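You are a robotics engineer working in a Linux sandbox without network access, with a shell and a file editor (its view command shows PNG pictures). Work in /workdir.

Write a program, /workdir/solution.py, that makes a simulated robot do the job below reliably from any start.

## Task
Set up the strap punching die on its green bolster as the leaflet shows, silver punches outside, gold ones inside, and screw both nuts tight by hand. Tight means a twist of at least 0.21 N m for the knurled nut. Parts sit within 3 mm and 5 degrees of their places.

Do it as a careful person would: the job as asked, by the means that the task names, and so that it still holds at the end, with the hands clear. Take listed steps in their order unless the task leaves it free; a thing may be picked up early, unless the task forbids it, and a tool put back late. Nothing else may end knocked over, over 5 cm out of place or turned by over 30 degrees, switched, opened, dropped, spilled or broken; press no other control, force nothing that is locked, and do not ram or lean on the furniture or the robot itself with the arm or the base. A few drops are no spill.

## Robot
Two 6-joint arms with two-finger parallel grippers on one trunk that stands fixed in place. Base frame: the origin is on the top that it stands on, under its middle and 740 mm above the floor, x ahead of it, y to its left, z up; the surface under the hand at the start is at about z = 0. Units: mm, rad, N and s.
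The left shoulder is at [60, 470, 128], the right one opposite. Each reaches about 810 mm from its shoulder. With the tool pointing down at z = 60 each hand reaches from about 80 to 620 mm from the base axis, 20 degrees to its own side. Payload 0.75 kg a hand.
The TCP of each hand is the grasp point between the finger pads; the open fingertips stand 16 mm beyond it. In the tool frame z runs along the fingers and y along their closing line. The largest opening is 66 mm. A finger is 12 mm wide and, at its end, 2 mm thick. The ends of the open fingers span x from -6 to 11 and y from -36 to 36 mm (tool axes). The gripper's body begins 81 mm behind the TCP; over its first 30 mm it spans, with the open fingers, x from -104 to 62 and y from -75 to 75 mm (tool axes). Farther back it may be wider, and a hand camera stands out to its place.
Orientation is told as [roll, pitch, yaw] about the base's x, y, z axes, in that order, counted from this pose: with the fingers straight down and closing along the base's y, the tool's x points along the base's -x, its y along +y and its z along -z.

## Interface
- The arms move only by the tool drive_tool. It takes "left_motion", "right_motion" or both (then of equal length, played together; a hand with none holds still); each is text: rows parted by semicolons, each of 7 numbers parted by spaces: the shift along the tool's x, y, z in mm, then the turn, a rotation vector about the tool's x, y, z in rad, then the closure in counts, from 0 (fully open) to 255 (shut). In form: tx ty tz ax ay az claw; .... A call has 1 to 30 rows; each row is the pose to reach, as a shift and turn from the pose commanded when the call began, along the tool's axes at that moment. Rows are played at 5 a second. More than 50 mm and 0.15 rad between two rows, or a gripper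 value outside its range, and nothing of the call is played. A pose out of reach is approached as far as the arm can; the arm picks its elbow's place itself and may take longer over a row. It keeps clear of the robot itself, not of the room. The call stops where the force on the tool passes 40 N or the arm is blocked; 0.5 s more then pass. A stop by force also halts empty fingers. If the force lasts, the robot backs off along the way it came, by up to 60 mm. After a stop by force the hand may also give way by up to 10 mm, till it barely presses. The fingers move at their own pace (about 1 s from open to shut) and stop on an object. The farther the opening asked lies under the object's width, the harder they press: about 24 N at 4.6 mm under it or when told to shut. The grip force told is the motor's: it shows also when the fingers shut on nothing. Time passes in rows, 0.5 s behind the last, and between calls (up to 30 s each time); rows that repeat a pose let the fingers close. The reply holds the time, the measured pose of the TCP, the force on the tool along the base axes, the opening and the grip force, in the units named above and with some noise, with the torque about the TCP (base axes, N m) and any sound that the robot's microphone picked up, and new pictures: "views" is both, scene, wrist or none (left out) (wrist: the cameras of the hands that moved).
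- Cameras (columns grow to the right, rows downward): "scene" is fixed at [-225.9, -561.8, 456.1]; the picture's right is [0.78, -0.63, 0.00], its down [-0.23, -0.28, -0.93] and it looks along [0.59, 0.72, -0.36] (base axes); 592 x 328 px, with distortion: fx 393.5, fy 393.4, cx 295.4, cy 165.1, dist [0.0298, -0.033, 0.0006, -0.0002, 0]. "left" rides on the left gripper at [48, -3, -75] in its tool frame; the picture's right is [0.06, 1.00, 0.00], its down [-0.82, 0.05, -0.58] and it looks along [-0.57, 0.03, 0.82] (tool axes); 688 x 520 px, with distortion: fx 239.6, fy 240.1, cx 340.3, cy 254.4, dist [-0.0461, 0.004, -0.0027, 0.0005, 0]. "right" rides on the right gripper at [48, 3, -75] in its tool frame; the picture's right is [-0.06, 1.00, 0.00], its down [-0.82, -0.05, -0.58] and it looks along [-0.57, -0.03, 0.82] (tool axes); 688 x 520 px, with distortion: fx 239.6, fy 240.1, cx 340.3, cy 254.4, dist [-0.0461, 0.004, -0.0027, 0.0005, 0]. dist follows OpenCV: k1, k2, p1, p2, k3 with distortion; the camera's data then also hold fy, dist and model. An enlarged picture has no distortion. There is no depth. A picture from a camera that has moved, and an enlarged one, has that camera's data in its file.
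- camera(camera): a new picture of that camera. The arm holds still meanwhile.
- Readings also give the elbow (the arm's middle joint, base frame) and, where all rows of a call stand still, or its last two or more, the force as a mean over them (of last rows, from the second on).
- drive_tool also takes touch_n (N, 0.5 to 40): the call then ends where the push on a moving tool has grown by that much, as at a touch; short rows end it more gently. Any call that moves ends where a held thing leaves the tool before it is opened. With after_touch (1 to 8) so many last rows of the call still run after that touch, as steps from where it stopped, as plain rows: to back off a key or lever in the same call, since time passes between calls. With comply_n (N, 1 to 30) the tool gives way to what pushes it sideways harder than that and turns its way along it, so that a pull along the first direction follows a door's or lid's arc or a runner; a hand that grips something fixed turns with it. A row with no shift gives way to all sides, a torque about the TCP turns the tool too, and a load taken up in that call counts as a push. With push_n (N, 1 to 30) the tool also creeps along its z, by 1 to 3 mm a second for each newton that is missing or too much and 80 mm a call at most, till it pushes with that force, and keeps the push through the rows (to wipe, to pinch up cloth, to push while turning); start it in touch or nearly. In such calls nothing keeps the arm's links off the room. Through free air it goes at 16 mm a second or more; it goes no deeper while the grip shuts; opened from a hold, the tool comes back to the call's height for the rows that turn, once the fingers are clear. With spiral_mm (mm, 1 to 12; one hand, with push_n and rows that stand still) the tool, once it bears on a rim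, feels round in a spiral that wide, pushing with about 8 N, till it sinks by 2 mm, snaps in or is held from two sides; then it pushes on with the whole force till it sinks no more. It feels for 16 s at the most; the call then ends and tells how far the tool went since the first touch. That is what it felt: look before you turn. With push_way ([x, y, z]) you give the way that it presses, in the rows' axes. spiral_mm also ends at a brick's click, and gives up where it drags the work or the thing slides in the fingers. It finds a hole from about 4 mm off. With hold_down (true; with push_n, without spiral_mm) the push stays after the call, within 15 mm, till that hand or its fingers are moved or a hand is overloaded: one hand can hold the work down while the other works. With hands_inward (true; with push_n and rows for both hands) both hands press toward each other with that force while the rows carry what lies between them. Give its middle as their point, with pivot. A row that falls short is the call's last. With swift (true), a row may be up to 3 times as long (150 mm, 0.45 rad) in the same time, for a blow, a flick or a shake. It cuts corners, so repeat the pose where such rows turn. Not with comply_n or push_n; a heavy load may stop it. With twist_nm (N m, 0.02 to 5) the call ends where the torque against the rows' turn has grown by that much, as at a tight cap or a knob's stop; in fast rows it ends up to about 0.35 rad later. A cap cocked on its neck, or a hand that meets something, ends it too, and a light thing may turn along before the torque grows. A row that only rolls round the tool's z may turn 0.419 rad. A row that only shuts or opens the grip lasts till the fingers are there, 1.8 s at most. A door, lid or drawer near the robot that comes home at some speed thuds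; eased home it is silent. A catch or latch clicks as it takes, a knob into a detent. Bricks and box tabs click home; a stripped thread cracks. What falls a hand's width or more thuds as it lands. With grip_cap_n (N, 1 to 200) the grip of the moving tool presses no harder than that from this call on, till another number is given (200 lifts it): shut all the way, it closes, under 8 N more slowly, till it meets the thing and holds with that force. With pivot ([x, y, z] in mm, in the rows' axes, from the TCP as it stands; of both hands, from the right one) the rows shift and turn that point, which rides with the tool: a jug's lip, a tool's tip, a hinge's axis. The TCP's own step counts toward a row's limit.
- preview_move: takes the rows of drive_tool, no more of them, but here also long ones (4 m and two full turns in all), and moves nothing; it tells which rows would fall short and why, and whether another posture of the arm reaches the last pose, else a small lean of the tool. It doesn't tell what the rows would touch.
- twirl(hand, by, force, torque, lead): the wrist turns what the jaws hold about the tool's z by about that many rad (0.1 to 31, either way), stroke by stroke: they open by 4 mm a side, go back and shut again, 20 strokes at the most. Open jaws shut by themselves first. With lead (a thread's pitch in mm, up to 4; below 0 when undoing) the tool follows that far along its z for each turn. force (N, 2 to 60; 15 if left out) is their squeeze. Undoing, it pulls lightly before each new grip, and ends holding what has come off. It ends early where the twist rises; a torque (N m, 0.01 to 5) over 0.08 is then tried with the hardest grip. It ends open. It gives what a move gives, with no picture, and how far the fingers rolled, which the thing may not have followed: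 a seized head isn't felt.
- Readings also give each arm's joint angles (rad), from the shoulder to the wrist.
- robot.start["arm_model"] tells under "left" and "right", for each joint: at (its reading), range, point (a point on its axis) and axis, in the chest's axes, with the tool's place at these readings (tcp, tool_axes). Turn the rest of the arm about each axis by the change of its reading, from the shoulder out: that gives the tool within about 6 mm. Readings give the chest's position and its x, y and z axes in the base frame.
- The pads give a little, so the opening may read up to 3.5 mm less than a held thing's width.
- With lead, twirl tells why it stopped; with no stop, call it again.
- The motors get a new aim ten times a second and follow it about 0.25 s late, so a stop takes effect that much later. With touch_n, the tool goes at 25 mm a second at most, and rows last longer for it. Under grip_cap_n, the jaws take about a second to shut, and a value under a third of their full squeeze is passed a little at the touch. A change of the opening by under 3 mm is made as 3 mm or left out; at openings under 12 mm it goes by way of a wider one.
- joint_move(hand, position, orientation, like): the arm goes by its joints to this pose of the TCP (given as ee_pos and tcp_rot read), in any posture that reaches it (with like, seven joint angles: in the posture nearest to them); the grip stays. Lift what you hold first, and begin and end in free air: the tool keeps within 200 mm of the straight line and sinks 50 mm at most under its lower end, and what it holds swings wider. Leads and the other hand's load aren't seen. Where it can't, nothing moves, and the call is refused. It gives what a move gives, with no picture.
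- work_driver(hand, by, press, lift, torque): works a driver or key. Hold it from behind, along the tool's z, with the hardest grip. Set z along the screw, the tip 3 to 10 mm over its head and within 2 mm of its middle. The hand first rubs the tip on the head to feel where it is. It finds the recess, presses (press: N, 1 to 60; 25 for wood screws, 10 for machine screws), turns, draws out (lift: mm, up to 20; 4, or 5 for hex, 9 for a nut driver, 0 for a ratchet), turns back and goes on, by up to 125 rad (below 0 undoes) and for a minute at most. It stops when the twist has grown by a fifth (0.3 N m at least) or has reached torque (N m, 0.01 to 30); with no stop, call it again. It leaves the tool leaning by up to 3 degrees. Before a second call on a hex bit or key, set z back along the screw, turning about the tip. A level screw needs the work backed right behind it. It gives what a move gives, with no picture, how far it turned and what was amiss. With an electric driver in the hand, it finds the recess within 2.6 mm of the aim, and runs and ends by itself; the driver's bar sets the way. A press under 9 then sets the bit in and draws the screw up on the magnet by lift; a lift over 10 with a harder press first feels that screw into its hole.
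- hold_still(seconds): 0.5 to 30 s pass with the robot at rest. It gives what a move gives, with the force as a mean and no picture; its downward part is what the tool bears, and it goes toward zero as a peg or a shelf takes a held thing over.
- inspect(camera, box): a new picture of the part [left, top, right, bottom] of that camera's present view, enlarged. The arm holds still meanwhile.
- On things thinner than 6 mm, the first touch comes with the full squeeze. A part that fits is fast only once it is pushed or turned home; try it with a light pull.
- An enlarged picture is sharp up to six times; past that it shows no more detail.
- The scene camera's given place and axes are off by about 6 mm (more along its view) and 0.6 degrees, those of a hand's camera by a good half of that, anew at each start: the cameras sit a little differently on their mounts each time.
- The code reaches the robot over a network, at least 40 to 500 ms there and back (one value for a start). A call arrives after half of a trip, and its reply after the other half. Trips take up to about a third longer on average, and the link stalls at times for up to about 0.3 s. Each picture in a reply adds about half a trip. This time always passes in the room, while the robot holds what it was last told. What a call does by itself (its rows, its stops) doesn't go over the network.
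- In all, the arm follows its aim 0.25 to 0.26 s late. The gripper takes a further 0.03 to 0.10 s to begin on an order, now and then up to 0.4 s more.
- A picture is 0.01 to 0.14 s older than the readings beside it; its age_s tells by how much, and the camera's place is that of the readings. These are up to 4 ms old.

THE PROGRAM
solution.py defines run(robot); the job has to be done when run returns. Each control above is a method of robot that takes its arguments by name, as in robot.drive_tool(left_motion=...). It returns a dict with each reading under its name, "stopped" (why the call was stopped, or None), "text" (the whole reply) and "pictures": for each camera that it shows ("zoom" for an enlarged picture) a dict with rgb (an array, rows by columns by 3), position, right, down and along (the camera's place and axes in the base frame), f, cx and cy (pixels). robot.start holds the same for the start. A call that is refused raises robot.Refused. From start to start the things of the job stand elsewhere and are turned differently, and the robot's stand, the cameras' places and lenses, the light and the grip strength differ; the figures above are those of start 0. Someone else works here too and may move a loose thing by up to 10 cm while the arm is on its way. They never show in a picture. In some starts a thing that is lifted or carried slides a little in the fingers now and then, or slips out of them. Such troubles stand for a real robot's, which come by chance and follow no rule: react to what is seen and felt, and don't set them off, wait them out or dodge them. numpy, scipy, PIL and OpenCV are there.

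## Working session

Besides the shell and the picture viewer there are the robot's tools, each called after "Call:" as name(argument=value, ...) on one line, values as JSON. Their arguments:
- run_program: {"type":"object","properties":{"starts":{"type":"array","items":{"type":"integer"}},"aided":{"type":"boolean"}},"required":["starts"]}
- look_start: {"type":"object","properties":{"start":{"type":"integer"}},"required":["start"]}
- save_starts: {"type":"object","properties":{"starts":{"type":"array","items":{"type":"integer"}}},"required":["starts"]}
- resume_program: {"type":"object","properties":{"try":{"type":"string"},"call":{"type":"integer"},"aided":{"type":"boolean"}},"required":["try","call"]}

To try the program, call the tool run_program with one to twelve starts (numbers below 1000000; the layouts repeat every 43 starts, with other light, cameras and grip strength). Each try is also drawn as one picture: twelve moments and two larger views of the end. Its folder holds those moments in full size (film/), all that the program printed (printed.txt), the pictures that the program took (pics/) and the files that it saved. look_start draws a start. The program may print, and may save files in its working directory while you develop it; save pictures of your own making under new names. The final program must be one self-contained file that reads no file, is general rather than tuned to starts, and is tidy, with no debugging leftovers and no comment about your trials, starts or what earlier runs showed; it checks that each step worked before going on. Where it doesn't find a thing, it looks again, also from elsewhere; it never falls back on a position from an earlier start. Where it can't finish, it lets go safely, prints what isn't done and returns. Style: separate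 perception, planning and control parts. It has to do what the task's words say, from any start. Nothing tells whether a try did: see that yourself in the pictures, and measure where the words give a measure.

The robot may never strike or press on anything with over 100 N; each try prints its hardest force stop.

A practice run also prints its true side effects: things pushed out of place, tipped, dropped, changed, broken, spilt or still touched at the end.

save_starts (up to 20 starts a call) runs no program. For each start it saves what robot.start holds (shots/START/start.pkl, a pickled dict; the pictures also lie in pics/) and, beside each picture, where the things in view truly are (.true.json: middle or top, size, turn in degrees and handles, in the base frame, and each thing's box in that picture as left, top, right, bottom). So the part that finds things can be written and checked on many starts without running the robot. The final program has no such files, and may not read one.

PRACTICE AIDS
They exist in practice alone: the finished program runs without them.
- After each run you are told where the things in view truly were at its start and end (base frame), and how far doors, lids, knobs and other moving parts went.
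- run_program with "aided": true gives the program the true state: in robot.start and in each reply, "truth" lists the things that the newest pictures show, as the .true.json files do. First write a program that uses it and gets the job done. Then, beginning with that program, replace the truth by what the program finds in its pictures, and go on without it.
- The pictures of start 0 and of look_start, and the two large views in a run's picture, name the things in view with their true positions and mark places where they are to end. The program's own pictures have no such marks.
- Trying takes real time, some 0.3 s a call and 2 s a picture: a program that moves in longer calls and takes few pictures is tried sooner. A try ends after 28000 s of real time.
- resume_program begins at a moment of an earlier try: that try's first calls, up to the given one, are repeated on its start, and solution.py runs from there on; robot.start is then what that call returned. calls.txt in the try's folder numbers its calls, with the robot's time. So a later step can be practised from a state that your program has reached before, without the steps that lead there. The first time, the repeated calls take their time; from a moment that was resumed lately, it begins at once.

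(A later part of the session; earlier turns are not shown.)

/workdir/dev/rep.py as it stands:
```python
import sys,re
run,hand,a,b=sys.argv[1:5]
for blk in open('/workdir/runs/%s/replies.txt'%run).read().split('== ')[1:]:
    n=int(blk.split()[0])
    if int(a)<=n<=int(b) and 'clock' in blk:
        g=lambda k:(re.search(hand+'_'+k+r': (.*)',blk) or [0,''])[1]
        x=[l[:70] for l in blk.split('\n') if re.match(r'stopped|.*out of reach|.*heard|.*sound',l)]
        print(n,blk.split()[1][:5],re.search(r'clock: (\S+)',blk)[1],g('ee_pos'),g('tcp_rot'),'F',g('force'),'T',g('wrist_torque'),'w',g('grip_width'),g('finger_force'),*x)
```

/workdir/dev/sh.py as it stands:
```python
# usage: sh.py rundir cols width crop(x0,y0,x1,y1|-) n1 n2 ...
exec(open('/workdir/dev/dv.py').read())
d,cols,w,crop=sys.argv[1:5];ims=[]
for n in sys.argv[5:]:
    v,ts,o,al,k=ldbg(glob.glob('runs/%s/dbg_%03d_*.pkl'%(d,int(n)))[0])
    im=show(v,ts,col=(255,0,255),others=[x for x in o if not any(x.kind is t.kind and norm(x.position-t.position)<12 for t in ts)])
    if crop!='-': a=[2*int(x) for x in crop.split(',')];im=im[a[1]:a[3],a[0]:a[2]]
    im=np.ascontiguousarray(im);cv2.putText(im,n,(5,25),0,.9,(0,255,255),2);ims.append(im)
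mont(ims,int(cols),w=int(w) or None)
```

```bash
cd /workdir && cat src/d_colour.py src/e_calibration.py; cat dev/harness.py dev/sum.py dev/rep.py dev/sh.py dev/dv.py dev/ed.py; ls runs runs/015*
```

```text
# ======================================================================================
# Perception: colours, and finding things on the table
# ======================================================================================

TABLE_X, TABLE_Y = (-20.0, 600.0), (-620.0, 620.0)


def table_grid(x_range, y_range, z, cell):
    xs, ys = np.arange(*x_range, cell), np.arange(*y_range, cell)
    return np.stack(np.meshgrid(xs, ys, [z], indexing="ij"), -1)[:, :, 0]


def table_tint(views):
    """The table's colour as one camera renders it, scaled to a mean of 1."""
    grid = table_grid((60, 480), (-560, 560), 0, 8)
    colours = np.vstack([sample(view.rgb, view.project(grid))[view.shows(grid)] for view in views]) + 1.0
    tints = colours / colours.mean(1, keepdims=True)
    tint = np.median(tints, 0)
    for width in (0.1, 0.05):
        tint = np.median(tints[norm(tints - tint, axis=1) < width], 0)
    return tint


def ramp(values, low, high):
    return np.clip((values - low) / (high - low), 0, 1)


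class Colours:
    """For each colour name, how much each pixel of a view has it, from 0 to 1."""

    def __init__(self, view, tint):
        image = cv2.GaussianBlur(view.rgb.astype(np.float32), (0, 0), 0.7) / tint.astype(np.float32)
        hue, _, value = cv2.split(cv2.cvtColor(image, cv2.COLOR_RGB2HSV))
        vivid = (value - image.min(-1)) / (value + 12)
        light = np.log(image.mean(-1) + 4)
        glare = ramp(view.rgb.max(-1).astype(np.float32), 240, 250) * ramp(vivid, 0.4, 0.3)
        plain = np.maximum(ramp(vivid, 0.2, 0.12), glare)
        lighter = light - self.table_light(view, light, vivid < 0.08)

        def hues(low, high):
            return ramp(np.abs(wrap(hue - (low + high) / 2, 360)), (high - low) / 2 + 3, (high - low) / 2 - 3)

        maps = {
            "green": hues(130, 185) * ramp(vivid, 0.1, 0.18),
            "blue": hues(195, 245) * ramp(vivid, 0.2, 0.35),
            "red": hues(-20, 14) * ramp(vivid, 0.25, 0.4),
            "wood": hues(17, 40) * ramp(vivid, 0.2, 0.3),
            "gold": np.maximum(hues(33, 66) * ramp(vivid, 0.25, 0.4), 0.6 * glare),
            "white": plain * ramp(lighter, 0.08, 0.22),
            "black": ramp(vivid, 0.3, 0.2) * ramp(lighter, -0.2, -0.45),
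            "silver": ramp(lighter, -1.4, 0.3),
            "plain": plain,
            "glare": glare,
            "table": ramp(vivid, 0.16, 0.1) * ramp(lighter, -0.6, -0.4) * ramp(lighter, 0.25, 0.15),
        }
        self.maps = {name: np.rint(255 * shares).astype(np.uint8) for name, shares in maps.items()}

    def share(self, colour, pixels):
        return sample(self.maps[colour], pixels) / 255

    @staticmethod
    def table_light(view, light, grey):
        """The bare table's brightness across the picture, bridged over whatever lies on it."""
        small, grey = light[::6, ::6], grey[::6, ::6]
        grid = table_grid((0, 500), (-620, 620), 0, 5)
        columns, rows = np.rint(view.project(grid)[view.shows(grid)] / 6).astype(int).T
        on_table = np.zeros(small.shape, np.uint8)
        on_table[np.minimum(rows, len(small) - 1), np.minimum(columns, small.shape[1] - 1)] = 1
        usable = (cv2.morphologyEx(on_table, cv2.MORPH_CLOSE, np.ones((5, 5))) > 0) & grey & (small > 4)
        level = np.full_like(small, np.median(small[usable]) if usable.any() else 5)
        for width, blur in ((0.25, 16), (0.18, 10), (0.14, 8)):
            weights = (usable & (np.abs(small - level) < width)).astype(np.float32)
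            level = ((cv2.GaussianBlur(small * weights, (0, 0), blur) + 1e-3 * level)
                     / (cv2.GaussianBlur(weights, (0, 0), blur) + 1e-3))
        return cv2.resize(level, light.shape[::-1])


def colour_plan(views, colour, grid):
    """A colour's share at level points, over all views, the steep and near ones counting most; and which are seen."""
    total, weights = np.zeros(grid.shape[:2]), np.zeros(grid.shape[:2])
    for view in views:
        sight = view.camera[:3, 3] - grid
        weight = view.shows(grid) * (sight[..., 2] / norm(sight, axis=-1)) ** 6 / np.sum(sight ** 2, -1)
        total += weight * view.colours.share(colour, view.project(grid))
        weights += weight
    return (total / (weights + 1e-15)).astype(np.float32), (weights > 0).astype(np.float32)


def plan_matches(views, kind, count, x_range=TABLE_X, y_range=TABLE_Y, base=0.0, is_free=None):
    """Level poses at which a patch of the kind's colour and plan shows, the best first, with their scores."""
    body = kind.body
    cell = 1.5 if kind is NUT else 2.0 if kind.is_round else 3.0
    size = np.ceil((np.hypot(body.half_x + abs(body.x), body.half_y) + 20) / cell) * cell
    height = body.top if kind in (NUT, BOLSTER) else (body.bottom + body.top) / 2
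    grid = table_grid(np.add(x_range, (-size, size)), np.add(y_range, (-size, size)), base + height, cell)
    colour, seen = colour_plan(views, kind.colour, grid)
    patch = table_grid((-size, size + cell / 2), (-size, size + cell / 2), 0, cell)

    def share(values, mask):
        mask = mask.astype(np.float32) / mask.sum()
        part = cv2.filter2D(seen, -1, mask)
        return cv2.filter2D(values, -1, mask) / np.maximum(part, 1e-3), part

    scores, yaws = [], [0.0] if kind.is_round else np.radians(np.arange(-90, 90, 4))
    for yaw in yaws:
        local = apply(flat(0, 0, -yaw), patch)
        distance = body.plan_distance(local)
        holes = np.zeros(distance.shape, bool)
        for hole in kind.holes:
            holes |= (hole.plan_distance(local) < -1) & (hole.bottom == 0)
        gap = 3 + 0.2 * (body.top - body.bottom)
        inside, visible = share(colour, (distance < -1) & ~holes)
        score = inside - share(colour, holes if kind is NUT else (distance > gap) & (distance < gap + 8))[0]
        if kind is NUT:
            score = 1.5 * score * share(colour_plan(views, "plain", grid)[0], distance < -1)[0] ** 3
        scores.append(score * ramp(visible, 0.3, 0.9))
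    best, which, matches = np.max(scores, 0), np.argmax(scores, 0), []
    if is_free:
        best *= is_free(grid)
    border = int(size / cell)
    best[:border], best[-border:], best[:, :border], best[:, -border:] = 0, 0, 0, 0
    for _ in range(count):
        index = np.unravel_index(np.argmax(best), best.shape)
        if best[index] < 0.2:
            break
        frame = flat(*grid[index][:2], yaws[which[index]], base)
        matches.append((float(best[index]), frame))
        best[body.plan_distance(apply(inv(frame), grid)) < body.half_x] = 0
    return matches


def best_views(views, thing, count):
    """The views that show most of a thing, the nearest first."""
    points = apply(thing.pose, thing.kind.body.outline(thing.kind.body.top)[0])
    worth = [view.shows(points).mean() ** 3 * view.focal[0] / norm(view.camera[:3, 3] - points.mean(0)) ** 2
             for view in views]
    return [views[i] for i in np.argsort(worth)[::-1][:count] if worth[i] > 0.25 * max(worth) > 0]


def level_spread(kind, shift, turn_by=0.0, rise=0.0):
    return spread_of(shift, shift, rise, yaw=0 if kind.is_round else turn_by)


def find_things(views, kind, count, known, is_free):
    """Things of a kind that show in the views by colour, plan and edges, the surest first, with how sure it is."""
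    found = []
    for score, frame in plan_matches(views, kind, count, is_free=is_free):
        thing = Thing(kind, frame)
        if any(overlap(thing, other) for other in known):
            continue
        fits = [fit_thing(view, thing, level_spread(kind, 2.5, 0.035), known) for view in best_views(views, thing, 3)]
        if fits:
            thing.pose = max(fits, key=lambda fit: fit.found).pose
            found.append((np.sqrt(min(score, 0.8) / 0.8) * np.mean([fit.support for fit in fits]), thing))
    return sorted(found, key=lambda pair: -pair[0])


def overlap(thing, other):
    """Whether the middle of a thing lies within the plan of another that stands as high."""
    middle = apply(inv(other.pose) @ thing.pose, (0, 0, (thing.kind.body.bottom + thing.kind.body.top) / 2))
    return bool(other.kind.body.plan_distance(middle) < 2 and thing.position[2] < other.position[2] + other.kind.body.top - 3)


def head_colour(views, thing, colour):
    """How much of a colour a thing's body shows, glare left aside."""
    total = weight = 0.0
    for view in views:
        points = apply(thing.pose, surface_points(thing.kind.body, 2.0)[None] * (0.6, 0.6, 1))
        pixels = view.project(points)
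        usable = view.shows(points) * (1 - view.colours.share("glare", pixels))
        total += np.sum(usable * view.colours.share(colour, pixels))
        weight += usable.sum()
    return total / (weight + 1e-6)


def stand_contents(views, stand, kinds):
    """Deals the wanted pegs and punches to the stand's holes by the colour and shape of the heads that show."""
    things, scores = [], []
    for x, y in STAND_HOLES:
        options = {kind: Thing(kind, stand.pose @ flat(x, y, 0, depth_in_stand(kind))) for kind in (PEG, *PUNCHES)}
        near = best_views(views, options[GOLD_PUNCH], 4)
        gold = ramp(head_colour(near, options[GOLD_PUNCH], "gold"), 0.2, 0.6)
        worth = {kind: sum(fit_thing(view, thing, level_spread(kind, 1.5), [stand]).support for view in near) / 4
                 + (1 - gold if kind is SILVER_PUNCH else gold) for kind, thing in options.items()}
        trace("slot", gold=gold, worth=np.array(list(worth.values())), at=options[PEG].position)
        things.append([options[kind] for kind in kinds])
        scores.append([worth[kind] for kind in kinds])
    return [things[hole][column] for hole, column in zip(*linear_sum_assignment(np.array(scores), maximize=True))]


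def take_inventory(views, wanted, known, ruled_out, is_free):
    """Finds the stand and the wanted kinds; places that a close look has ruled out count for less."""
    found = []
    for kind in (STAND, PLATE, PAD, BAR, SPRING, BUSH, NUT):
        count = 1 if kind is STAND else wanted.count(kind)
        candidates = find_things(views, kind, count + 5, known + found, is_free) if count else []
        trace("found", kind=kind.name, scores=[(round(float(score), 2), *map(int, thing.position[:2])) for score, thing in candidates[:count + 2]])
        ranked = [(score * 0.5 ** sum(other.kind is kind and overlap(thing, other) for other in ruled_out), thing)
                  for score, thing in candidates if score > (0.25 if kind is NUT else 0.45)]
        found += [thing for _, thing in sorted(ranked, key=lambda pair: -pair[0])[:count]]
        if kind is STAND and found:
            found += stand_contents(views, found[0], [each for each in wanted if each.has_shank])
    return found
# ======================================================================================
# Perception: where the hands and their cameras truly are
# ======================================================================================


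class Calibration:
    """Each arm's joint offsets and camera mount, and the bolster's place, from pictures of bolster and fingers."""

    EXPECTED = np.array([0.02, 0.012, 0.012, 0.05, 0.03, 0.04, 4, 3, 4, 0.006, 0.006, 0.006])
    UNMODELLED = np.array([0.4, 0.4, 0.4, 0.0015, 0.0015, 0.0015])
    CAMERA = pose(position=(48, 0, -75))

    def __init__(self, kinematics):
        self.kinematics = kinematics
        self.values = np.zeros(3 + 2 * 12)
        self.finger_fits, self.bolster_fits = {}, {}

    @property
    def bolster(self):
        return flat(*self.values[:3])

    def arm_values(self, hand, values=None):
        start = 3 + 12 * HANDS.index(hand)
        return (self.values if values is None else values)[start:start + 12]

    def offsets(self, hand):
        return self.arm_values(hand)[:6]

    def mount_error(self, hand, values=None):
        return self.CAMERA @ to_pose(self.arm_values(hand, values)[6:]) @ inv(self.CAMERA)

    def poses(self, view, values=None):
        tool = self.kinematics[view.hand].forward(view.angles + self.arm_values(view.hand, values)[:6])
        return tool, self.mount_error(view.hand, values) @ view.told_mount

    def correct(self, view):
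        view.tool, view.mount = self.poses(view)
        return view

    def add_fingers(self, views):
        """The open fingers stand out best in the lighter values of several pictures."""
        view = copy.copy(views[0])
        view.rgb = np.percentile([each.rgb for each in views], 70, axis=0)
        view.tool, view.mount = np.eye(4), view.told_mount
        edges = finger_edges(view.opening)
        fit = fit_edges(view, lambda _: edges, np.eye(4), spread_of(4, 4, 6, 0.003, 0.003, 0.003))
        fit = fit_edges(view, lambda _: edges, fit.pose, spread_of(1, 1, 2, 0.01, 0.01, 0.01))
        if fit.support > 0.7:
            self.finger_fits[view.hand] = (fit.pose, self.weights(fit, np.array([0.3, 0.2, 0.3] + [0.002] * 3)))
            self.arm_values(view.hand)[6:] = to_six(inv(self.CAMERA) @ inv(fit.pose) @ self.CAMERA)
        return fit

    def add_bolster(self, view, fit):
        self.bolster_fits[view] = (inv(view.camera) @ fit.pose, self.weights(fit, self.UNMODELLED))

    @staticmethod
    def weights(fit, noise):
        return inv(np.linalg.cholesky(inv(fit.information + 1e-6 * np.eye(6)) + np.diag(noise ** 2)))

    def misfits(self, values):
        bolster = flat(*values[:3])
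        result = [weights @ to_six(self.mount_error(hand, values) @ seen)
                  for hand, (seen, weights) in self.finger_fits.items()]
        for view, (seen, weights) in self.bolster_fits.items():
            tool, mount = self.poses(view, values)
            result.append(weights @ to_six(inv(tool @ mount @ seen) @ bolster))
        return np.concatenate(result + [values[3:] / np.tile(self.EXPECTED, 2)])

    def solve(self):
        if not self.values[:3].any():
            view, (seen, _) = next(iter(self.bolster_fits.items()))
            first = view.camera @ seen
            self.values[:3] = *first[:2, 3], yaw_of(first)
        scale = np.r_[5, 5, 0.02, self.EXPECTED, self.EXPECTED]
        for loss in ("soft_l1", "cauchy"):
            self.values = least_squares(self.misfits, self.values, loss=loss, f_scale=2.0, x_scale=scale,
                                        max_nfev=25).x


def calibrate_on_bolster(calibration, views):
    """Fits the bolster in every view that shows enough of it, first by its colour, then from the solution."""
    for view in views:
        if view in calibration.bolster_fits:
            continue
        calibration.correct(view)
        matches = plan_matches([view], BOLSTER, 1, (150, 470), (-350, 350))
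        if matches and matches[0][0] > 0.5:
            thing = Thing(BOLSTER, matches[0][1])
            thing.pose = fit_thing(view, thing, spread_of(4, 4, 8, 0.04, 0.04, 0.025)).pose
            fit = fit_thing(view, thing, spread_of(1.5, 1.5, 3, 0.02, 0.02, 0.01))
            if fit.support > 0.75 and fit.found > 150:
                calibration.add_bolster(view, fit)
< truncated lines 296-1111 >
...d.pkl
dbg_144_seat.pkl
dbg_148_seat.pkl
dbg_149_check.pkl
dbg_151_pick.pkl
dbg_152_pick.pkl
dbg_154_pick.pkl
dbg_157_pick.pkl
dbg_158_pick.pkl
dbg_160_pick.pkl
dbg_162_hand.pkl
dbg_163_hand.pkl
dbg_164_seat.pkl
dbg_166_hand.pkl
dbg_167_seat.pkl
dbg_169_hand.pkl
dbg_170_seat.pkl
dbg_174_seat.pkl
dbg_175_check.pkl
dbg_177_pick.pkl
dbg_178_pick.pkl
dbg_180_pick.pkl
dbg_182_hand.pkl
dbg_183_hand.pkl
dbg_184_seat.pkl
dbg_186_hand.pkl
dbg_187_seat.pkl
dbg_189_hand.pkl
dbg_190_seat.pkl
dbg_193_hand.pkl
dbg_194_seat.pkl
dbg_198_seat.pkl
dbg_199_check.pkl
dbg_201_pick.pkl
dbg_202_pick.pkl
dbg_204_pick.pkl
dbg_206_hand.pkl
dbg_207_hand.pkl
dbg_208_seat.pkl
dbg_210_hand.pkl
dbg_211_seat.pkl
dbg_213_hand.pkl
dbg_214_seat.pkl
dbg_216_hand.pkl
dbg_217_seat.pkl
dbg_221_seat.pkl
dbg_222_check.pkl
dbg_225_pick.pkl
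dbg_226_pick.pkl
dbg_228_pick.pkl
dbg_230_hand.pkl
dbg_231_hand.pkl
dbg_232_seat.pkl
dbg_234_hand.pkl
dbg_235_seat.pkl
dbg_237_hand.pkl
dbg_238_seat.pkl
dbg_241_hand.pkl
dbg_242_seat.pkl
dbg_246_seat.pkl
dbg_247_check.pkl
dbg_249_pick.pkl
dbg_250_pick.pkl
dbg_252_pick.pkl
dbg_254_hand.pkl
dbg_255_hand.pkl
dbg_256_seat.pkl
dbg_258_hand.pkl
dbg_259_seat.pkl
dbg_261_hand.pkl
dbg_262_seat.pkl
dbg_264_hand.pkl
dbg_265_seat.pkl
dbg_267_hand.pkl
dbg_268_seat.pkl
dbg_270_hand.pkl
dbg_271_seat.pkl
dbg_273_hand.pkl
dbg_274_seat.pkl
dbg_276_hand.pkl
dbg_277_seat.pkl
dbg_280_hand.pkl
dbg_281_seat.pkl
dbg_285_seat.pkl
dbg_286_check.pkl
dbg_288_pick.pkl
dbg_289_pick.pkl
dbg_291_pick.pkl
dbg_293_hand.pkl
dbg_294_hand.pkl
dbg_295_seat.pkl
dbg_297_hand.pkl
dbg_298_seat.pkl
dbg_300_hand.pkl
dbg_301_seat.pkl
dbg_304_hand.pkl
dbg_305_seat.pkl
dbg_308_hand.pkl
dbg_309_seat.pkl
dbg_311_hand.pkl
dbg_312_seat.pkl
dbg_314_hand.pkl
dbg_315_seat.pkl
dbg_319_seat.pkl
dbg_320_check.pkl
dbg_322_pick.pkl
dbg_323_pick.pkl
dbg_325_pick.pkl
dbg_327_hand.pkl
dbg_328_hand.pkl
dbg_329_seat.pkl
dbg_331_hand.pkl
dbg_332_seat.pkl
dbg_336_seat.pkl
dbg_337_check.pkl
dbg_339_pick.pkl
dbg_340_pick.pkl
dbg_342_pick.pkl
dbg_344_hand.pkl
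dbg_345_hand.pkl
dbg_346_seat.pkl
dbg_348_hand.pkl
dbg_349_seat.pkl
dbg_353_seat.pkl
dbg_354_check.pkl
dbg_356_pick.pkl
dbg_357_pick.pkl
dbg_359_pick.pkl
dbg_361_hand.pkl
dbg_362_hand.pkl
dbg_363_seat.pkl
dbg_365_hand.pkl
dbg_366_seat.pkl
dbg_369_hand.pkl
dbg_370_seat.pkl
dbg_374_seat.pkl
dbg_375_check.pkl
dbg_377_pick.pkl
dbg_378_pick.pkl
dbg_380_pick.pkl
dbg_382_hand.pkl
dbg_383_hand.pkl
dbg_384_seat.pkl
dbg_386_hand.pkl
dbg_387_seat.pkl
dbg_389_hand.pkl
dbg_390_seat.pkl
dbg_392_hand.pkl
dbg_393_seat.pkl
dbg_395_hand.pkl
dbg_396_seat.pkl
dbg_400_seat.pkl
dbg_401_nut.pkl
dbg_405_seat.pkl
dbg_406_nut.pkl
dbg_409_seat.pkl
dbg_410_nut.pkl
dbg_413_seat.pkl
dbg_414_nut.pkl
dbg_417_seat.pkl
dbg_418_nut.pkl
dbg_421_seat.pkl
dbg_422_nut.pkl
dbg_425_seat.pkl
dbg_426_nut.pkl
dbg_429_seat.pkl
dbg_430_nut.pkl
dbg_437_seat.pkl
dbg_438_check.pkl
dbg_440_pick.pkl
dbg_441_pick.pkl
dbg_443_pick.pkl
dbg_445_hand.pkl
dbg_446_hand.pkl
dbg_448_pick.pkl
dbg_449_pick.pkl
dbg_451_pick.pkl
dbg_453_hand.pkl
dbg_454_hand.pkl
dbg_455_seat.pkl
dbg_457_hand.pkl
dbg_458_seat.pkl
dbg_460_hand.pkl
dbg_461_seat.pkl
dbg_464_hand.pkl
dbg_465_seat.pkl
dbg_469_seat.pkl
dbg_470_nut.pkl
dbg_475_seat.pkl
dbg_476_nut.pkl
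dbg_481_seat.pkl
dbg_482_nut.pkl
dbg_485_seat.pkl
dbg_486_nut.pkl
dbg_490_seat.pkl
dbg_491_nut.pkl
dbg_494_seat.pkl
dbg_495_nut.pkl
dbg_498_seat.pkl
dbg_499_nut.pkl
dbg_502_seat.pkl
dbg_503_nut.pkl
dbg_520_seat.pkl
dbg_521_nut.pkl
dbg_538_seat.pkl
dbg_539_nut.pkl
dbg_544_seat.pkl
dbg_545_check.pkl
film
film.png
pics
printed.txt
replies.txt
solution.py
state_124.pkl
state_173.pkl
state_203.pkl
state_220.pkl
state_248.pkl
state_262.pkl
state_285.pkl
state_319.pkl
state_352.pkl
state_383.pkl
state_429.pkl
state_470.pkl
state_501.pkl
state_530.pkl
state_553.pkl
state_58.pkl
state_636.pkl
state_653.pkl
state_89.pkl
trace.txt

runs/015_start4:
calls.txt
dbg_014_survey.pkl
dbg_016_pick.pkl
dbg_017_pick.pkl
dbg_019_pick.pkl
dbg_021_hand.pkl
dbg_022_hand.pkl
dbg_023_seat.pkl
dbg_025_hand.pkl
dbg_026_seat.pkl
dbg_028_hand.pkl
dbg_029_seat.pkl
dbg_031_hand.pkl
dbg_032_seat.pkl
dbg_036_seat.pkl
dbg_037_check.pkl
dbg_039_pick.pkl
dbg_040_pick.pkl
dbg_042_pick.pkl
dbg_044_hand.pkl
dbg_045_hand.pkl
dbg_046_seat.pkl
dbg_048_hand.pkl
dbg_049_seat.pkl
dbg_051_hand.pkl
dbg_052_seat.pkl
dbg_056_seat.pkl
dbg_057_check.pkl
dbg_059_pick.pkl
dbg_060_pick.pkl
dbg_062_pick.pkl
dbg_064_hand.pkl
dbg_065_hand.pkl
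dbg_066_seat.pkl
dbg_068_hand.pkl
dbg_069_seat.pkl
dbg_071_hand.pkl
dbg_072_seat.pkl
dbg_074_hand.pkl
dbg_075_seat.pkl
dbg_077_hand.pkl
dbg_078_seat.pkl
dbg_082_seat.pkl
dbg_083_check.pkl
dbg_085_pick.pkl
dbg_086_pick.pkl
dbg_088_pick.pkl
dbg_090_hand.pkl
dbg_091_hand.pkl
dbg_092_seat.pkl
dbg_094_hand.pkl
dbg_095_seat.pkl
dbg_099_seat.pkl
dbg_100_check.pkl
dbg_102_pick.pkl
dbg_103_pick.pkl
dbg_105_pick.pkl
dbg_107_hand.pkl
dbg_108_hand.pkl
dbg_109_seat.pkl
dbg_111_hand.pkl
dbg_112_seat.pkl
dbg_116_seat.pkl
dbg_117_check.pkl
dbg_119_pick.pkl
dbg_120_pick.pkl
dbg_122_pick.pkl
dbg_124_hand.pkl
dbg_125_hand.pkl
dbg_126_seat.pkl
dbg_128_hand.pkl
dbg_129_seat.pkl
dbg_131_hand.pkl
dbg_132_seat.pkl
dbg_136_seat.pkl
dbg_137_check.pkl
dbg_139_pick.pkl
dbg_140_pick.pkl
dbg_142_pick.pkl
dbg_144_hand.pkl
dbg_145_hand.pkl
dbg_146_seat.pkl
dbg_148_hand.pkl
dbg_149_seat.pkl
dbg_153_seat.pkl
dbg_154_check.pkl
dbg_156_pick.pkl
dbg_157_pick.pkl
dbg_159_pick.pkl
dbg_161_hand.pkl
dbg_162_hand.pkl
dbg_163_seat.pkl
dbg_165_hand.pkl
dbg_166_seat.pkl
dbg_170_seat.pkl
dbg_171_check.pkl
dbg_173_pick.pkl
dbg_174_pick.pkl
dbg_176_pick.pkl
dbg_178_hand.pkl
dbg_179_hand.pkl
dbg_180_seat.pkl
dbg_182_hand.pkl
dbg_183_seat.pkl
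dbg_185_hand.pkl
dbg_186_seat.pkl
dbg_188_hand.pkl
dbg_189_seat.pkl
dbg_193_seat.pkl
dbg_194_check.pkl
dbg_196_pick.pkl
dbg_197_pick.pkl
dbg_199_pick.pkl
dbg_201_hand.pkl
dbg_202_hand.pkl
dbg_203_seat.pkl
dbg_205_hand.pkl
dbg_206_seat.pkl
dbg_210_seat.pkl
dbg_211_check.pkl
dbg_213_pick.pkl
dbg_214_pick.pkl
dbg_216_pick.pkl
dbg_218_hand.pkl
dbg_219_hand.pkl
dbg_220_seat.pkl
dbg_222_hand.pkl
dbg_223_seat.pkl
dbg_225_hand.pkl
dbg_226_seat.pkl
dbg_230_seat.pkl
dbg_231_check.pkl
dbg_233_pick.pkl
dbg_234_pick.pkl
dbg_236_pick.pkl
dbg_238_hand.pkl
dbg_239_hand.pkl
dbg_240_seat.pkl
dbg_242_hand.pkl
dbg_243_seat.pkl
dbg_247_seat.pkl
dbg_248_check.pkl
dbg_250_pick.pkl
dbg_251_pick.pkl
dbg_253_pick.pkl
dbg_255_hand.pkl
dbg_256_hand.pkl
dbg_257_seat.pkl
dbg_259_hand.pkl
dbg_260_seat.pkl
dbg_262_hand.pkl
dbg_263_seat.pkl
dbg_266_hand.pkl
dbg_267_seat.pkl
dbg_271_seat.pkl
dbg_272_check.pkl
dbg_274_pick.pkl
dbg_275_pick.pkl
dbg_277_pick.pkl
dbg_279_hand.pkl
dbg_280_hand.pkl
dbg_281_seat.pkl
dbg_283_hand.pkl
dbg_284_seat.pkl
dbg_286_hand.pkl
dbg_287_seat.pkl
dbg_290_hand.pkl
dbg_291_seat.pkl
dbg_295_seat.pkl
dbg_296_nut.pkl
dbg_301_seat.pkl
dbg_302_nut.pkl
dbg_306_seat.pkl
dbg_307_nut.pkl
dbg_310_seat.pkl
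dbg_311_nut.pkl
dbg_315_seat.pkl
dbg_316_nut.pkl
dbg_319_seat.pkl
dbg_320_nut.pkl
dbg_323_seat.pkl
dbg_324_nut.pkl
dbg_327_seat.pkl
dbg_328_nut.pkl
dbg_336_seat.pkl
dbg_337_check.pkl
dbg_339_pick.pkl
dbg_340_pick.pkl
dbg_342_pick.pkl
dbg_344_hand.pkl
dbg_345_hand.pkl
dbg_346_seat.pkl
dbg_348_hand.pkl
dbg_349_seat.pkl
dbg_353_seat.pkl
dbg_354_nut.pkl
dbg_359_seat.pkl
dbg_360_nut.pkl
dbg_365_seat.pkl
dbg_366_nut.pkl
dbg_371_seat.pkl
dbg_372_nut.pkl
dbg_377_seat.pkl
dbg_378_nut.pkl
dbg_383_seat.pkl
dbg_384_nut.pkl
dbg_389_seat.pkl
dbg_390_nut.pkl
dbg_395_seat.pkl
dbg_396_nut.pkl
dbg_401_seat.pkl
dbg_402_nut.pkl
dbg_409_seat.pkl
dbg_410_check.pkl
film
film.png
pics
printed.txt
replies.txt
solution.py
state_116.pkl
state_154.pkl
state_183.pkl
state_210.pkl
state_235.pkl
state_263.pkl
state_288.pkl
state_319.pkl
state_345.pkl
state_377.pkl
state_404.pkl
state_433.pkl
state_520.pkl
state_58.pkl
state_86.pkl
trace.txt

runs/015_start5:
calls.txt
dbg_014_survey.pkl
dbg_016_pick.pkl
dbg_017_pick.pkl
dbg_019_pick.pkl
dbg_021_hand.pkl
dbg_022_hand.pkl
dbg_023_seat.pkl
dbg_025_hand.pkl
dbg_026_seat.pkl
dbg_028_hand.pkl
dbg_029_seat.pkl
dbg_031_hand.pkl
dbg_032_seat.pkl
dbg_035_hand.pkl
dbg_036_seat.pkl
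dbg_040_seat.pkl
dbg_041_check.pkl
dbg_043_pick.pkl
dbg_044_pick.pkl
dbg_046_pick.pkl
dbg_048_hand.pkl
dbg_049_hand.pkl
dbg_050_seat.pkl
dbg_052_hand.pkl
dbg_053_seat.pkl
dbg_055_hand.pkl
dbg_056_seat.pkl
dbg_060_seat.pkl
dbg_061_check.pkl
dbg_063_pick.pkl
dbg_064_pick.pkl
dbg_066_pick.pkl
dbg_068_hand.pkl
dbg_069_hand.pkl
dbg_070_seat.pkl
dbg_072_hand.pkl
dbg_073_seat.pkl
dbg_075_hand.pkl
dbg_076_seat.pkl
dbg_079_hand.pkl
dbg_080_seat.pkl
dbg_084_seat.pkl
dbg_085_check.pkl
dbg_087_pick.pkl
dbg_088_pick.pkl
dbg_090_pick.pkl
dbg_092_hand.pkl
dbg_093_hand.pkl
dbg_094_seat.pkl
dbg_096_hand.pkl
dbg_097_seat.pkl
dbg_101_seat.pkl
dbg_102_check.pkl
dbg_104_pick.pkl
dbg_105_pick.pkl
dbg_107_pick.pkl
dbg_109_hand.pkl
dbg_110_hand.pkl
dbg_111_seat.pkl
dbg_113_hand.pkl
dbg_114_seat.pkl
dbg_118_seat.pkl
dbg_119_check.pkl
dbg_121_pick.pkl
dbg_122_pick.pkl
dbg_124_pick.pkl
dbg_127_pick.pkl
dbg_128_pick.pkl
dbg_130_pick.pkl
dbg_132_hand.pkl
dbg_133_hand.pkl
dbg_134_seat.pkl
dbg_136_hand.pkl
dbg_137_seat.pkl
dbg_139_hand.pkl
dbg_140_seat.pkl
dbg_143_hand.pkl
dbg_144_seat.pkl
dbg_148_seat.pkl
dbg_149_check.pkl
dbg_151_pick.pkl
dbg_152_pick.pkl
dbg_154_pick.pkl
dbg_156_hand.pkl
dbg_157_hand.pkl
dbg_158_seat.pkl
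dbg_160_hand.pkl
dbg_161_seat.pkl
dbg_164_hand.pkl
dbg_165_seat.pkl
dbg_169_seat.pkl
dbg_170_check.pkl
dbg_172_pick.pkl
dbg_173_pick.pkl
dbg_175_pick.pkl
dbg_177_hand.pkl
dbg_178_hand.pkl
dbg_179_seat.pkl
dbg_181_hand.pkl
dbg_182_seat.pkl
dbg_185_hand.pkl
dbg_186_seat.pkl
dbg_190_seat.pkl
dbg_191_check.pkl
dbg_193_pick.pkl
dbg_194_pick.pkl
dbg_196_pick.pkl
dbg_198_hand.pkl
dbg_199_hand.pkl
dbg_200_seat.pkl
dbg_202_hand.pkl
dbg_203_seat.pkl
dbg_205_hand.pkl
dbg_206_seat.pkl
dbg_208_hand.pkl
dbg_209_seat.pkl
dbg_212_hand.pkl
dbg_213_seat.pkl
dbg_216_hand.pkl
dbg_217_seat.pkl
dbg_219_hand.pkl
dbg_220_seat.pkl
dbg_223_hand.pkl
dbg_224_seat.pkl
dbg_227_hand.pkl
dbg_228_seat.pkl
dbg_230_hand.pkl
dbg_231_seat.pkl
dbg_234_hand.pkl
dbg_235_seat.pkl
dbg_238_hand.pkl
dbg_239_seat.pkl
dbg_241_hand.pkl
dbg_242_seat.pkl
dbg_245_hand.pkl
dbg_246_seat.pkl
dbg_249_hand.pkl
dbg_250_seat.pkl
dbg_252_hand.pkl
dbg_253_seat.pkl
dbg_257_seat.pkl
dbg_258_check.pkl
dbg_260_pick.pkl
dbg_261_pick.pkl
dbg_263_pick.pkl
dbg_265_hand.pkl
dbg_266_hand.pkl
dbg_267_seat.pkl
dbg_269_hand.pkl
dbg_270_seat.pkl
dbg_272_hand.pkl
dbg_273_seat.pkl
dbg_277_seat.pkl
dbg_278_check.pkl
dbg_280_pick.pkl
dbg_281_pick.pkl
dbg_283_pick.pkl
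dbg_285_hand.pkl
dbg_286_hand.pkl
dbg_287_seat.pkl
dbg_289_hand.pkl
dbg_290_seat.pkl
dbg_294_seat.pkl
dbg_295_check.pkl
dbg_297_pick.pkl
dbg_298_pick.pkl
dbg_300_pick.pkl
dbg_302_hand.pkl
dbg_303_hand.pkl
dbg_304_seat.pkl
dbg_306_hand.pkl
dbg_307_seat.pkl
dbg_310_hand.pkl
dbg_311_seat.pkl
dbg_315_seat.pkl
dbg_316_check.pkl
dbg_318_pick.pkl
dbg_319_pick.pkl
dbg_321_pick.pkl
dbg_323_hand.pkl
dbg_324_hand.pkl
dbg_325_seat.pkl
dbg_327_hand.pkl
dbg_328_seat.pkl
dbg_330_hand.pkl
dbg_331_seat.pkl
dbg_334_hand.pkl
dbg_335_seat.pkl
dbg_339_seat.pkl
dbg_340_check.pkl
dbg_342_pick.pkl
dbg_343_pick.pkl
dbg_345_pick.pkl
dbg_347_hand.pkl
dbg_348_hand.pkl
dbg_349_seat.pkl
dbg_351_hand.pkl
dbg_352_seat.pkl
dbg_354_hand.pkl
dbg_355_seat.pkl
dbg_357_hand.pkl
dbg_358_seat.pkl
dbg_362_seat.pkl
dbg_363_nut.pkl
dbg_366_seat.pkl
dbg_367_nut.pkl
dbg_371_seat.pkl
dbg_372_nut.pkl
dbg_375_seat.pkl
dbg_376_nut.pkl
dbg_379_seat.pkl
dbg_380_nut.pkl
dbg_383_seat.pkl
dbg_384_nut.pkl
dbg_387_seat.pkl
dbg_388_nut.pkl
dbg_391_seat.pkl
dbg_392_nut.pkl
dbg_399_seat.pkl
dbg_400_check.pkl
dbg_402_pick.pkl
dbg_403_pick.pkl
dbg_405_pick.pkl
dbg_407_hand.pkl
dbg_408_hand.pkl
dbg_409_seat.pkl
dbg_411_hand.pkl
dbg_412_seat.pkl
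dbg_415_hand.pkl
dbg_416_seat.pkl
dbg_420_seat.pkl
dbg_421_nut.pkl
dbg_426_seat.pkl
dbg_427_nut.pkl
dbg_432_seat.pkl
dbg_433_nut.pkl
dbg_437_seat.pkl
dbg_438_nut.pkl
dbg_441_seat.pkl
dbg_442_nut.pkl
dbg_445_seat.pkl
dbg_446_nut.pkl
dbg_449_seat.pkl
dbg_450_nut.pkl
dbg_455_seat.pkl
dbg_456_nut.pkl
dbg_461_seat.pkl
dbg_462_check.pkl
film
film.png
pics
printed.txt
replies.txt
solution.py
state_118.pkl
state_151.pkl
state_178.pkl
state_208.pkl
state_222.pkl
state_247.pkl
state_276.pkl
state_304.pkl
state_375.pkl
state_404.pkl
state_431.pkl
state_461.pkl
state_489.pkl
state_570.pkl
state_59.pkl
state_88.pkl
trace.txt

runs/015_start7:
calls.txt
dbg_014_survey.pkl
dbg_016_pick.pkl
dbg_017_pick.pkl
dbg_019_pick.pkl
dbg_021_hand.pkl
dbg_022_hand.pkl
dbg_023_seat.pkl
dbg_025_hand.pkl
dbg_026_seat.pkl
dbg_028_hand.pkl
dbg_029_seat.pkl
dbg_033_seat.pkl
dbg_034_check.pkl
dbg_036_pick.pkl
dbg_037_pick.pkl
dbg_039_pick.pkl
dbg_041_hand.pkl
dbg_042_hand.pkl
dbg_043_seat.pkl
dbg_045_hand.pkl
dbg_046_seat.pkl
dbg_048_hand.pkl
dbg_049_seat.pkl
dbg_052_hand.pkl
dbg_053_seat.pkl
dbg_057_seat.pkl
dbg_058_check.pkl
dbg_060_pick.pkl
dbg_061_pick.pkl
dbg_063_pick.pkl
dbg_065_hand.pkl
dbg_066_hand.pkl
dbg_067_seat.pkl
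dbg_069_hand.pkl
dbg_070_seat.pkl
dbg_072_hand.pkl
dbg_073_seat.pkl
dbg_075_hand.pkl
dbg_076_seat.pkl
dbg_079_hand.pkl
dbg_080_seat.pkl
dbg_084_seat.pkl
dbg_085_check.pkl
dbg_087_pick.pkl
dbg_088_pick.pkl
dbg_090_pick.pkl
dbg_092_hand.pkl
dbg_093_hand.pkl
dbg_094_seat.pkl
dbg_096_hand.pkl
dbg_097_seat.pkl
dbg_101_seat.pkl
dbg_102_check.pkl
dbg_104_pick.pkl
dbg_105_pick.pkl
dbg_107_pick.pkl
dbg_109_hand.pkl
dbg_110_hand.pkl
dbg_111_seat.pkl
dbg_113_hand.pkl
dbg_114_seat.pkl
dbg_118_seat.pkl
dbg_119_check.pkl
dbg_121_pick.pkl
dbg_122_pick.pkl
dbg_124_pick.pkl
dbg_126_hand.pkl
dbg_127_hand.pkl
dbg_128_seat.pkl
dbg_130_hand.pkl
dbg_131_seat.pkl
dbg_135_seat.pkl
dbg_136_check.pkl
dbg_138_pick.pkl
dbg_139_pick.pkl
dbg_141_pick.pkl
dbg_143_hand.pkl
dbg_144_hand.pkl
dbg_145_seat.pkl
dbg_147_hand.pkl
dbg_148_seat.pkl
dbg_150_hand.pkl
dbg_151_seat.pkl
dbg_155_seat.pkl
dbg_156_check.pkl
dbg_158_pick.pkl
dbg_159_pick.pkl
dbg_161_pick.pkl
dbg_163_hand.pkl
dbg_164_hand.pkl
dbg_165_seat.pkl
dbg_167_hand.pkl
dbg_168_seat.pkl
dbg_170_hand.pkl
dbg_171_seat.pkl
dbg_175_seat.pkl
dbg_176_check.pkl
dbg_178_pick.pkl
dbg_179_pick.pkl
dbg_181_pick.pkl
dbg_183_hand.pkl
dbg_184_hand.pkl
dbg_185_seat.pkl
dbg_187_hand.pkl
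dbg_188_seat.pkl
dbg_192_seat.pkl
dbg_193_check.pkl
dbg_195_pick.pkl
dbg_196_pick.pkl
dbg_198_pick.pkl
dbg_200_hand.pkl
dbg_201_hand.pkl
dbg_202_seat.pkl
dbg_204_hand.pkl
dbg_205_seat.pkl
dbg_209_seat.pkl
dbg_210_check.pkl
dbg_212_pick.pkl
dbg_213_pick.pkl
dbg_215_pick.pkl
dbg_217_hand.pkl
dbg_232_survey.pkl
dbg_234_pick.pkl
dbg_235_pick.pkl
dbg_250_survey.pkl
dbg_252_pick.pkl
dbg_253_pick.pkl
dbg_255_pick.pkl
dbg_257_hand.pkl
dbg_258_hand.pkl
dbg_259_seat.pkl
dbg_261_hand.pkl
dbg_262_seat.pkl
dbg_264_hand.pkl
dbg_265_seat.pkl
dbg_269_seat.pkl
dbg_270_check.pkl
dbg_285_survey.pkl
dbg_300_survey.pkl
film
film.png
pics
printed.txt
replies.txt
solution.py
state_116.pkl
state_152.pkl
state_181.pkl
state_209.pkl
state_230.pkl
state_260.pkl
state_288.pkl
state_314.pkl
state_340.pkl
state_383.pkl
state_420.pkl
state_58.pkl
state_84.pkl
trace.txt
```

```bash
cd /workdir && tail -n 12 src/e_calibration.py; cat dev/harness.py dev/rep.py dev/sh.py dev/ed.py; df -h /workdir | tail -1; du -sh runs
```

```text
    calibration.solve()
    for size in (2.0, 1.0):
        for view in views:
            fit = fit_thing(calibration.correct(view), Thing(BOLSTER, calibration.bolster),
                            size * spread_of(1.5, 1.5, 1.5, 0.006, 0.006, 0.006))
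            calibration.bolster_fits.pop(view, None)
            if fit.support > 0.7 and fit.found > 100:
                calibration.add_bolster(view, fit)
        calibration.solve()
    for view in views:
        calibration.correct(view)
    return bool(calibration.bolster_fits)
import pickle,time,traceback,os
np.set_printoptions(precision=2,suppress=True,linewidth=200)
DEV=dict(n=0,job=None,clock=0,truth={})
def _dots(v,things,others):
    k=2;im=cv2.resize(np.ascontiguousarray(v.rgb[...,::-1]).astype(np.uint8),None,fx=k,fy=k,interpolation=cv2.INTER_CUBIC);eye=v.camera[:3,3]
    for t in things:
        P=apply(t.pose,kind_edges(t.kind,apply(inv(t.pose),eye)).points);P=P[v.shows(P)]
        if len(P): P=P[in_sight(P,eye,list(things)+[o for o in others if norm(o.position-t.position)>6 or o.kind is not t.kind])]
        for u in v.project(P): cv2.circle(im,tuple(int(a) for a in ((u+.5)*k-.5)*16),12,(255,0,255),-1,cv2.LINE_AA,4)
    return im
def _vd(v): return {a:b for a,b in v.__dict__.items() if a!='colours'}
def _td(ts): return [(t.kind.name,t.pose.copy()) for t in ts]
def trace(tag,view=None,things=(),others=(),views=None,**k):
    DEV['n']+=1;n=DEV['n']
    f=lambda x:'%.2f'%x if isinstance(x,float) else str(x)
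    with open('trace.txt','a') as o: o.write('%d c%d t%.0f %s '%(n,DEV.get('calls',0),DEV['clock'],tag)+' '.join(a+'='+f(b) for a,b in k.items())+'\n')
    if view is not None:
        pickle.dump(dict(view=_vd(view),things=_td(things),others=_td(others),all=_td(DEV['job'].things),k=k),open('dbg_%03d_%s.pkl'%(n,tag),'wb'))
    if views is not None: pickle.dump(dict(views=[_vd(v) for v in views],all=_td(DEV['job'].things),values=DEV['job'].calibration.values,bg=DEV['job'].background),open('dbg_%03d_%s.pkl'%(n,tag),'wb'))
    if tag=='plan':
        j=DEV['job'];st=dict(things=_td(j.things),bg=j.background,values=j.calibration.values,working=j.arm and j.arm.hand,seats=[j.things.index(s.part) if s.part in j.things else None for t in j.steps for s in t],arms={h:{a:getattr(x,a) for a in('claw','tint','bias','command','aim')} for h,x in j.arms.items()},start={a:b for a,b in DEV['start'].items() if a!='pictures'})
        pickle.dump(st,open('state_%d.pkl'%DEV.get('calls',0),'wb'))
class Spy:
    def __init__(s,r): s.r=r;s.start=r.start;s.Refused=r.Refused
    def __getattr__(s,n):
        def f(**k):
            DEV['calls']=DEV.get('calls',0)+1
            r=getattr(s.r,n)(**k);DEV['clock']=r.get('clock',DEV['clock'])
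            with open('replies.txt','a') as o: o.write('== %d %s %s\n%s\n'%(DEV['calls'],n,{a:(b if len(str(b))<80 else '..') for a,b in k.items()},r['text'][:1500]))
            return r
        return f
KINDS={k.name:k for k in(BOLSTER,STAND,PAD,PLATE,BAR,BUSH,SPRING,NUT,PEG,GOLD_PUNCH,SILVER_PUNCH)}
def restore(robot,path):
    st=pickle.load(open(path,'rb'));spy=Spy(robot);spy.start=DEV['start']={**st['start'],**robot.start,'arm_model':st['start']['arm_model']};j=DEV['job']=Job(spy);DEV['calls']=int(path.split('_')[-1][:-4])
    j.things=[Thing(KINDS[n],p) for n,p in st['things']];j.bolster.pose=j.things[0].pose;j.things[0]=j.bolster;j.background=st['bg'];j.calibration.values=st['values'];j.arm=j.arms[st['working']]
    for s,i in zip([s for t in j.steps for s in t],st['seats']): s.part=None if i is None else j.things[i]
    for h,x in j.arms.items(): x.__dict__.update(st['arms'][h])
    return j
def run(robot):
    t0=time.time()
    try:
        if RESUME: restore(robot,RESUME).assemble()
        else: DEV['start']=robot.start;DEV['job']=Job(Spy(robot));DEV['job'].run()
    except Exception as e: print(repr(e) if isinstance(e,Setback) else traceback.format_exc()[-500:])
    import resource;print('real %.0f s, cpu %.0f s, %d MB'%(time.time()-t0,time.process_time(),resource.getrusage(0).ru_maxrss/1024))
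RESUME=None
Job.MOST_SETBACKS=4
import sys,re
run,hand,a,b=sys.argv[1:5]
for blk in open('/workdir/runs/%s/replies.txt'%run).read().split('== ')[1:]:
    n=int(blk.split()[0])
    if int(a)<=n<=int(b) and 'clock' in blk:
        g=lambda k:(re.search(hand+'_'+k+r': (.*)',blk) or [0,''])[1]
        x=[l[:70] for l in blk.split('\n') if re.match(r'stopped|.*out of reach|.*heard|.*sound',l)]
        print(n,blk.split()[1][:5],re.search(r'clock: (\S+)',blk)[1],g('ee_pos'),g('tcp_rot'),'F',g('force'),'T',g('wrist_torque'),'w',g('grip_width'),g('finger_force'),*x)
# usage: sh.py rundir cols width crop(x0,y0,x1,y1|-) n1 n2 ...
exec(open('/workdir/dev/dv.py').read())
d,cols,w,crop=sys.argv[1:5];ims=[]
for n in sys.argv[5:]:
    v,ts,o,al,k=ldbg(glob.glob('runs/%s/dbg_%03d_*.pkl'%(d,int(n)))[0])
    im=show(v,ts,col=(255,0,255),others=[x for x in o if not any(x.kind is t.kind and norm(x.position-t.position)<12 for t in ts)])
    if crop!='-': a=[2*int(x) for x in crop.split(',')];im=im[a[1]:a[3],a[0]:a[2]]
    im=np.ascontiguousarray(im);cv2.putText(im,n,(5,25),0,.9,(0,255,255),2);ims.append(im)
mont(ims,int(cols),w=int(w) or None)
def sub(p,a,b):
    p='/workdir/'+p;s=open(p).read();assert s.count(a)==1,(p,a,s.count(a));open(p,'w').write(s.replace(a,b))
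def between(p,a,b,new):
    p='/workdir/'+p;s=open(p).read();i=s.index(a);j=s.index(b,i) if b else len(s);open(p,'w').write(s[:i]+new+s[j:])
/dev/vda        252G  6.8G   75G   9% /
4.4G	runs
```

```bash
cd /workdir && grep -n "stroke\|nut \|miss\|setback" runs/015_start4/trace.txt | tail -n 62 | cut -c1-200 | head -n 24
```

```text
316:316 c490 t996 nut support=0.76 at=[-0.67  0.58  1.65]
317:317 c490 t996 miss miss=[-0.21  0.69  0.43]
318:318 c493 t1007 stroke stopped=None roll=2.79 at=[314.88 126.9  122.76] twist=0.05
320:320 c496 t1012 nut support=0.77 at=[-0.79  0.53  0.63]
321:321 c496 t1012 miss miss=[-1.17 -0.34  0.67]
322:322 c499 t1023 stroke stopped=None roll=2.79 at=[314.89 127.1  122.04] twist=0.08
324:324 c502 t1028 nut support=0.76 at=[-0.71  0.45 -0.45]
325:325 c502 t1028 miss miss=[0.   0.25 0.26]
326:326 c505 t1034 stroke stopped=stopped in row 7 (left hand): the torque grew by the amount asked; the commanded pose is now the measured one roll=-1.76 at=[316.91 127.98 121.85] twist=-0.33
328:328 c508 t1038 nut support=0.88 at=[-0.88  0.07 -0.11]
329:329 c508 t1038 miss miss=[-2.21 -0.55  0.59]
330:330 c509 t1042 miss miss=[-0.27  1.03 -1.56]
331:331 c510 t1046 miss miss=[-0.28  0.03 -1.14]
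338:338 c520 t1057 plan kind=knurled nut y=-88.00 cost=0.43 to=[313.39 -49.45 100.  ] drag=False how=('right', 0)
341:341 c531 t1088 down miss=[-0.11 -0.51  0.11]
343:343 c533 t1090 grip opening=28.50 miss=[-0.23 -1.58 -1.86]
347:347 c539 t1105 line error=0.27 miss=[-0.05  0.27 -0.03 -1.39  0.7  -0.05] dq=[ 0.03 -0.1  -0.42 -0.76  1.41 -0.87]
352:352 c543 t1114 stroke stopped=None roll=2.80 at=[330.78 -60.85 130.14] twist=0.03
354:354 c546 t1118 nut support=0.95 at=[-0.3   0.04  7.74]
355:355 c546 t1118 miss miss=[ -9.21 -20.55   0.13]
356:356 c547 t1123 miss miss=[ -7.82  -7.29 -10.47]
357:357 c548 t1127 miss miss=[-13.54   0.19 -10.3 ]
358:358 c552 t1137 stroke stopped=None roll=2.81 at=[326.98 -52.28 139.07] twist=-0.02
360:360 c555 t1142 nut support=0.90 at=[-1.14  0.7   9.23]
```

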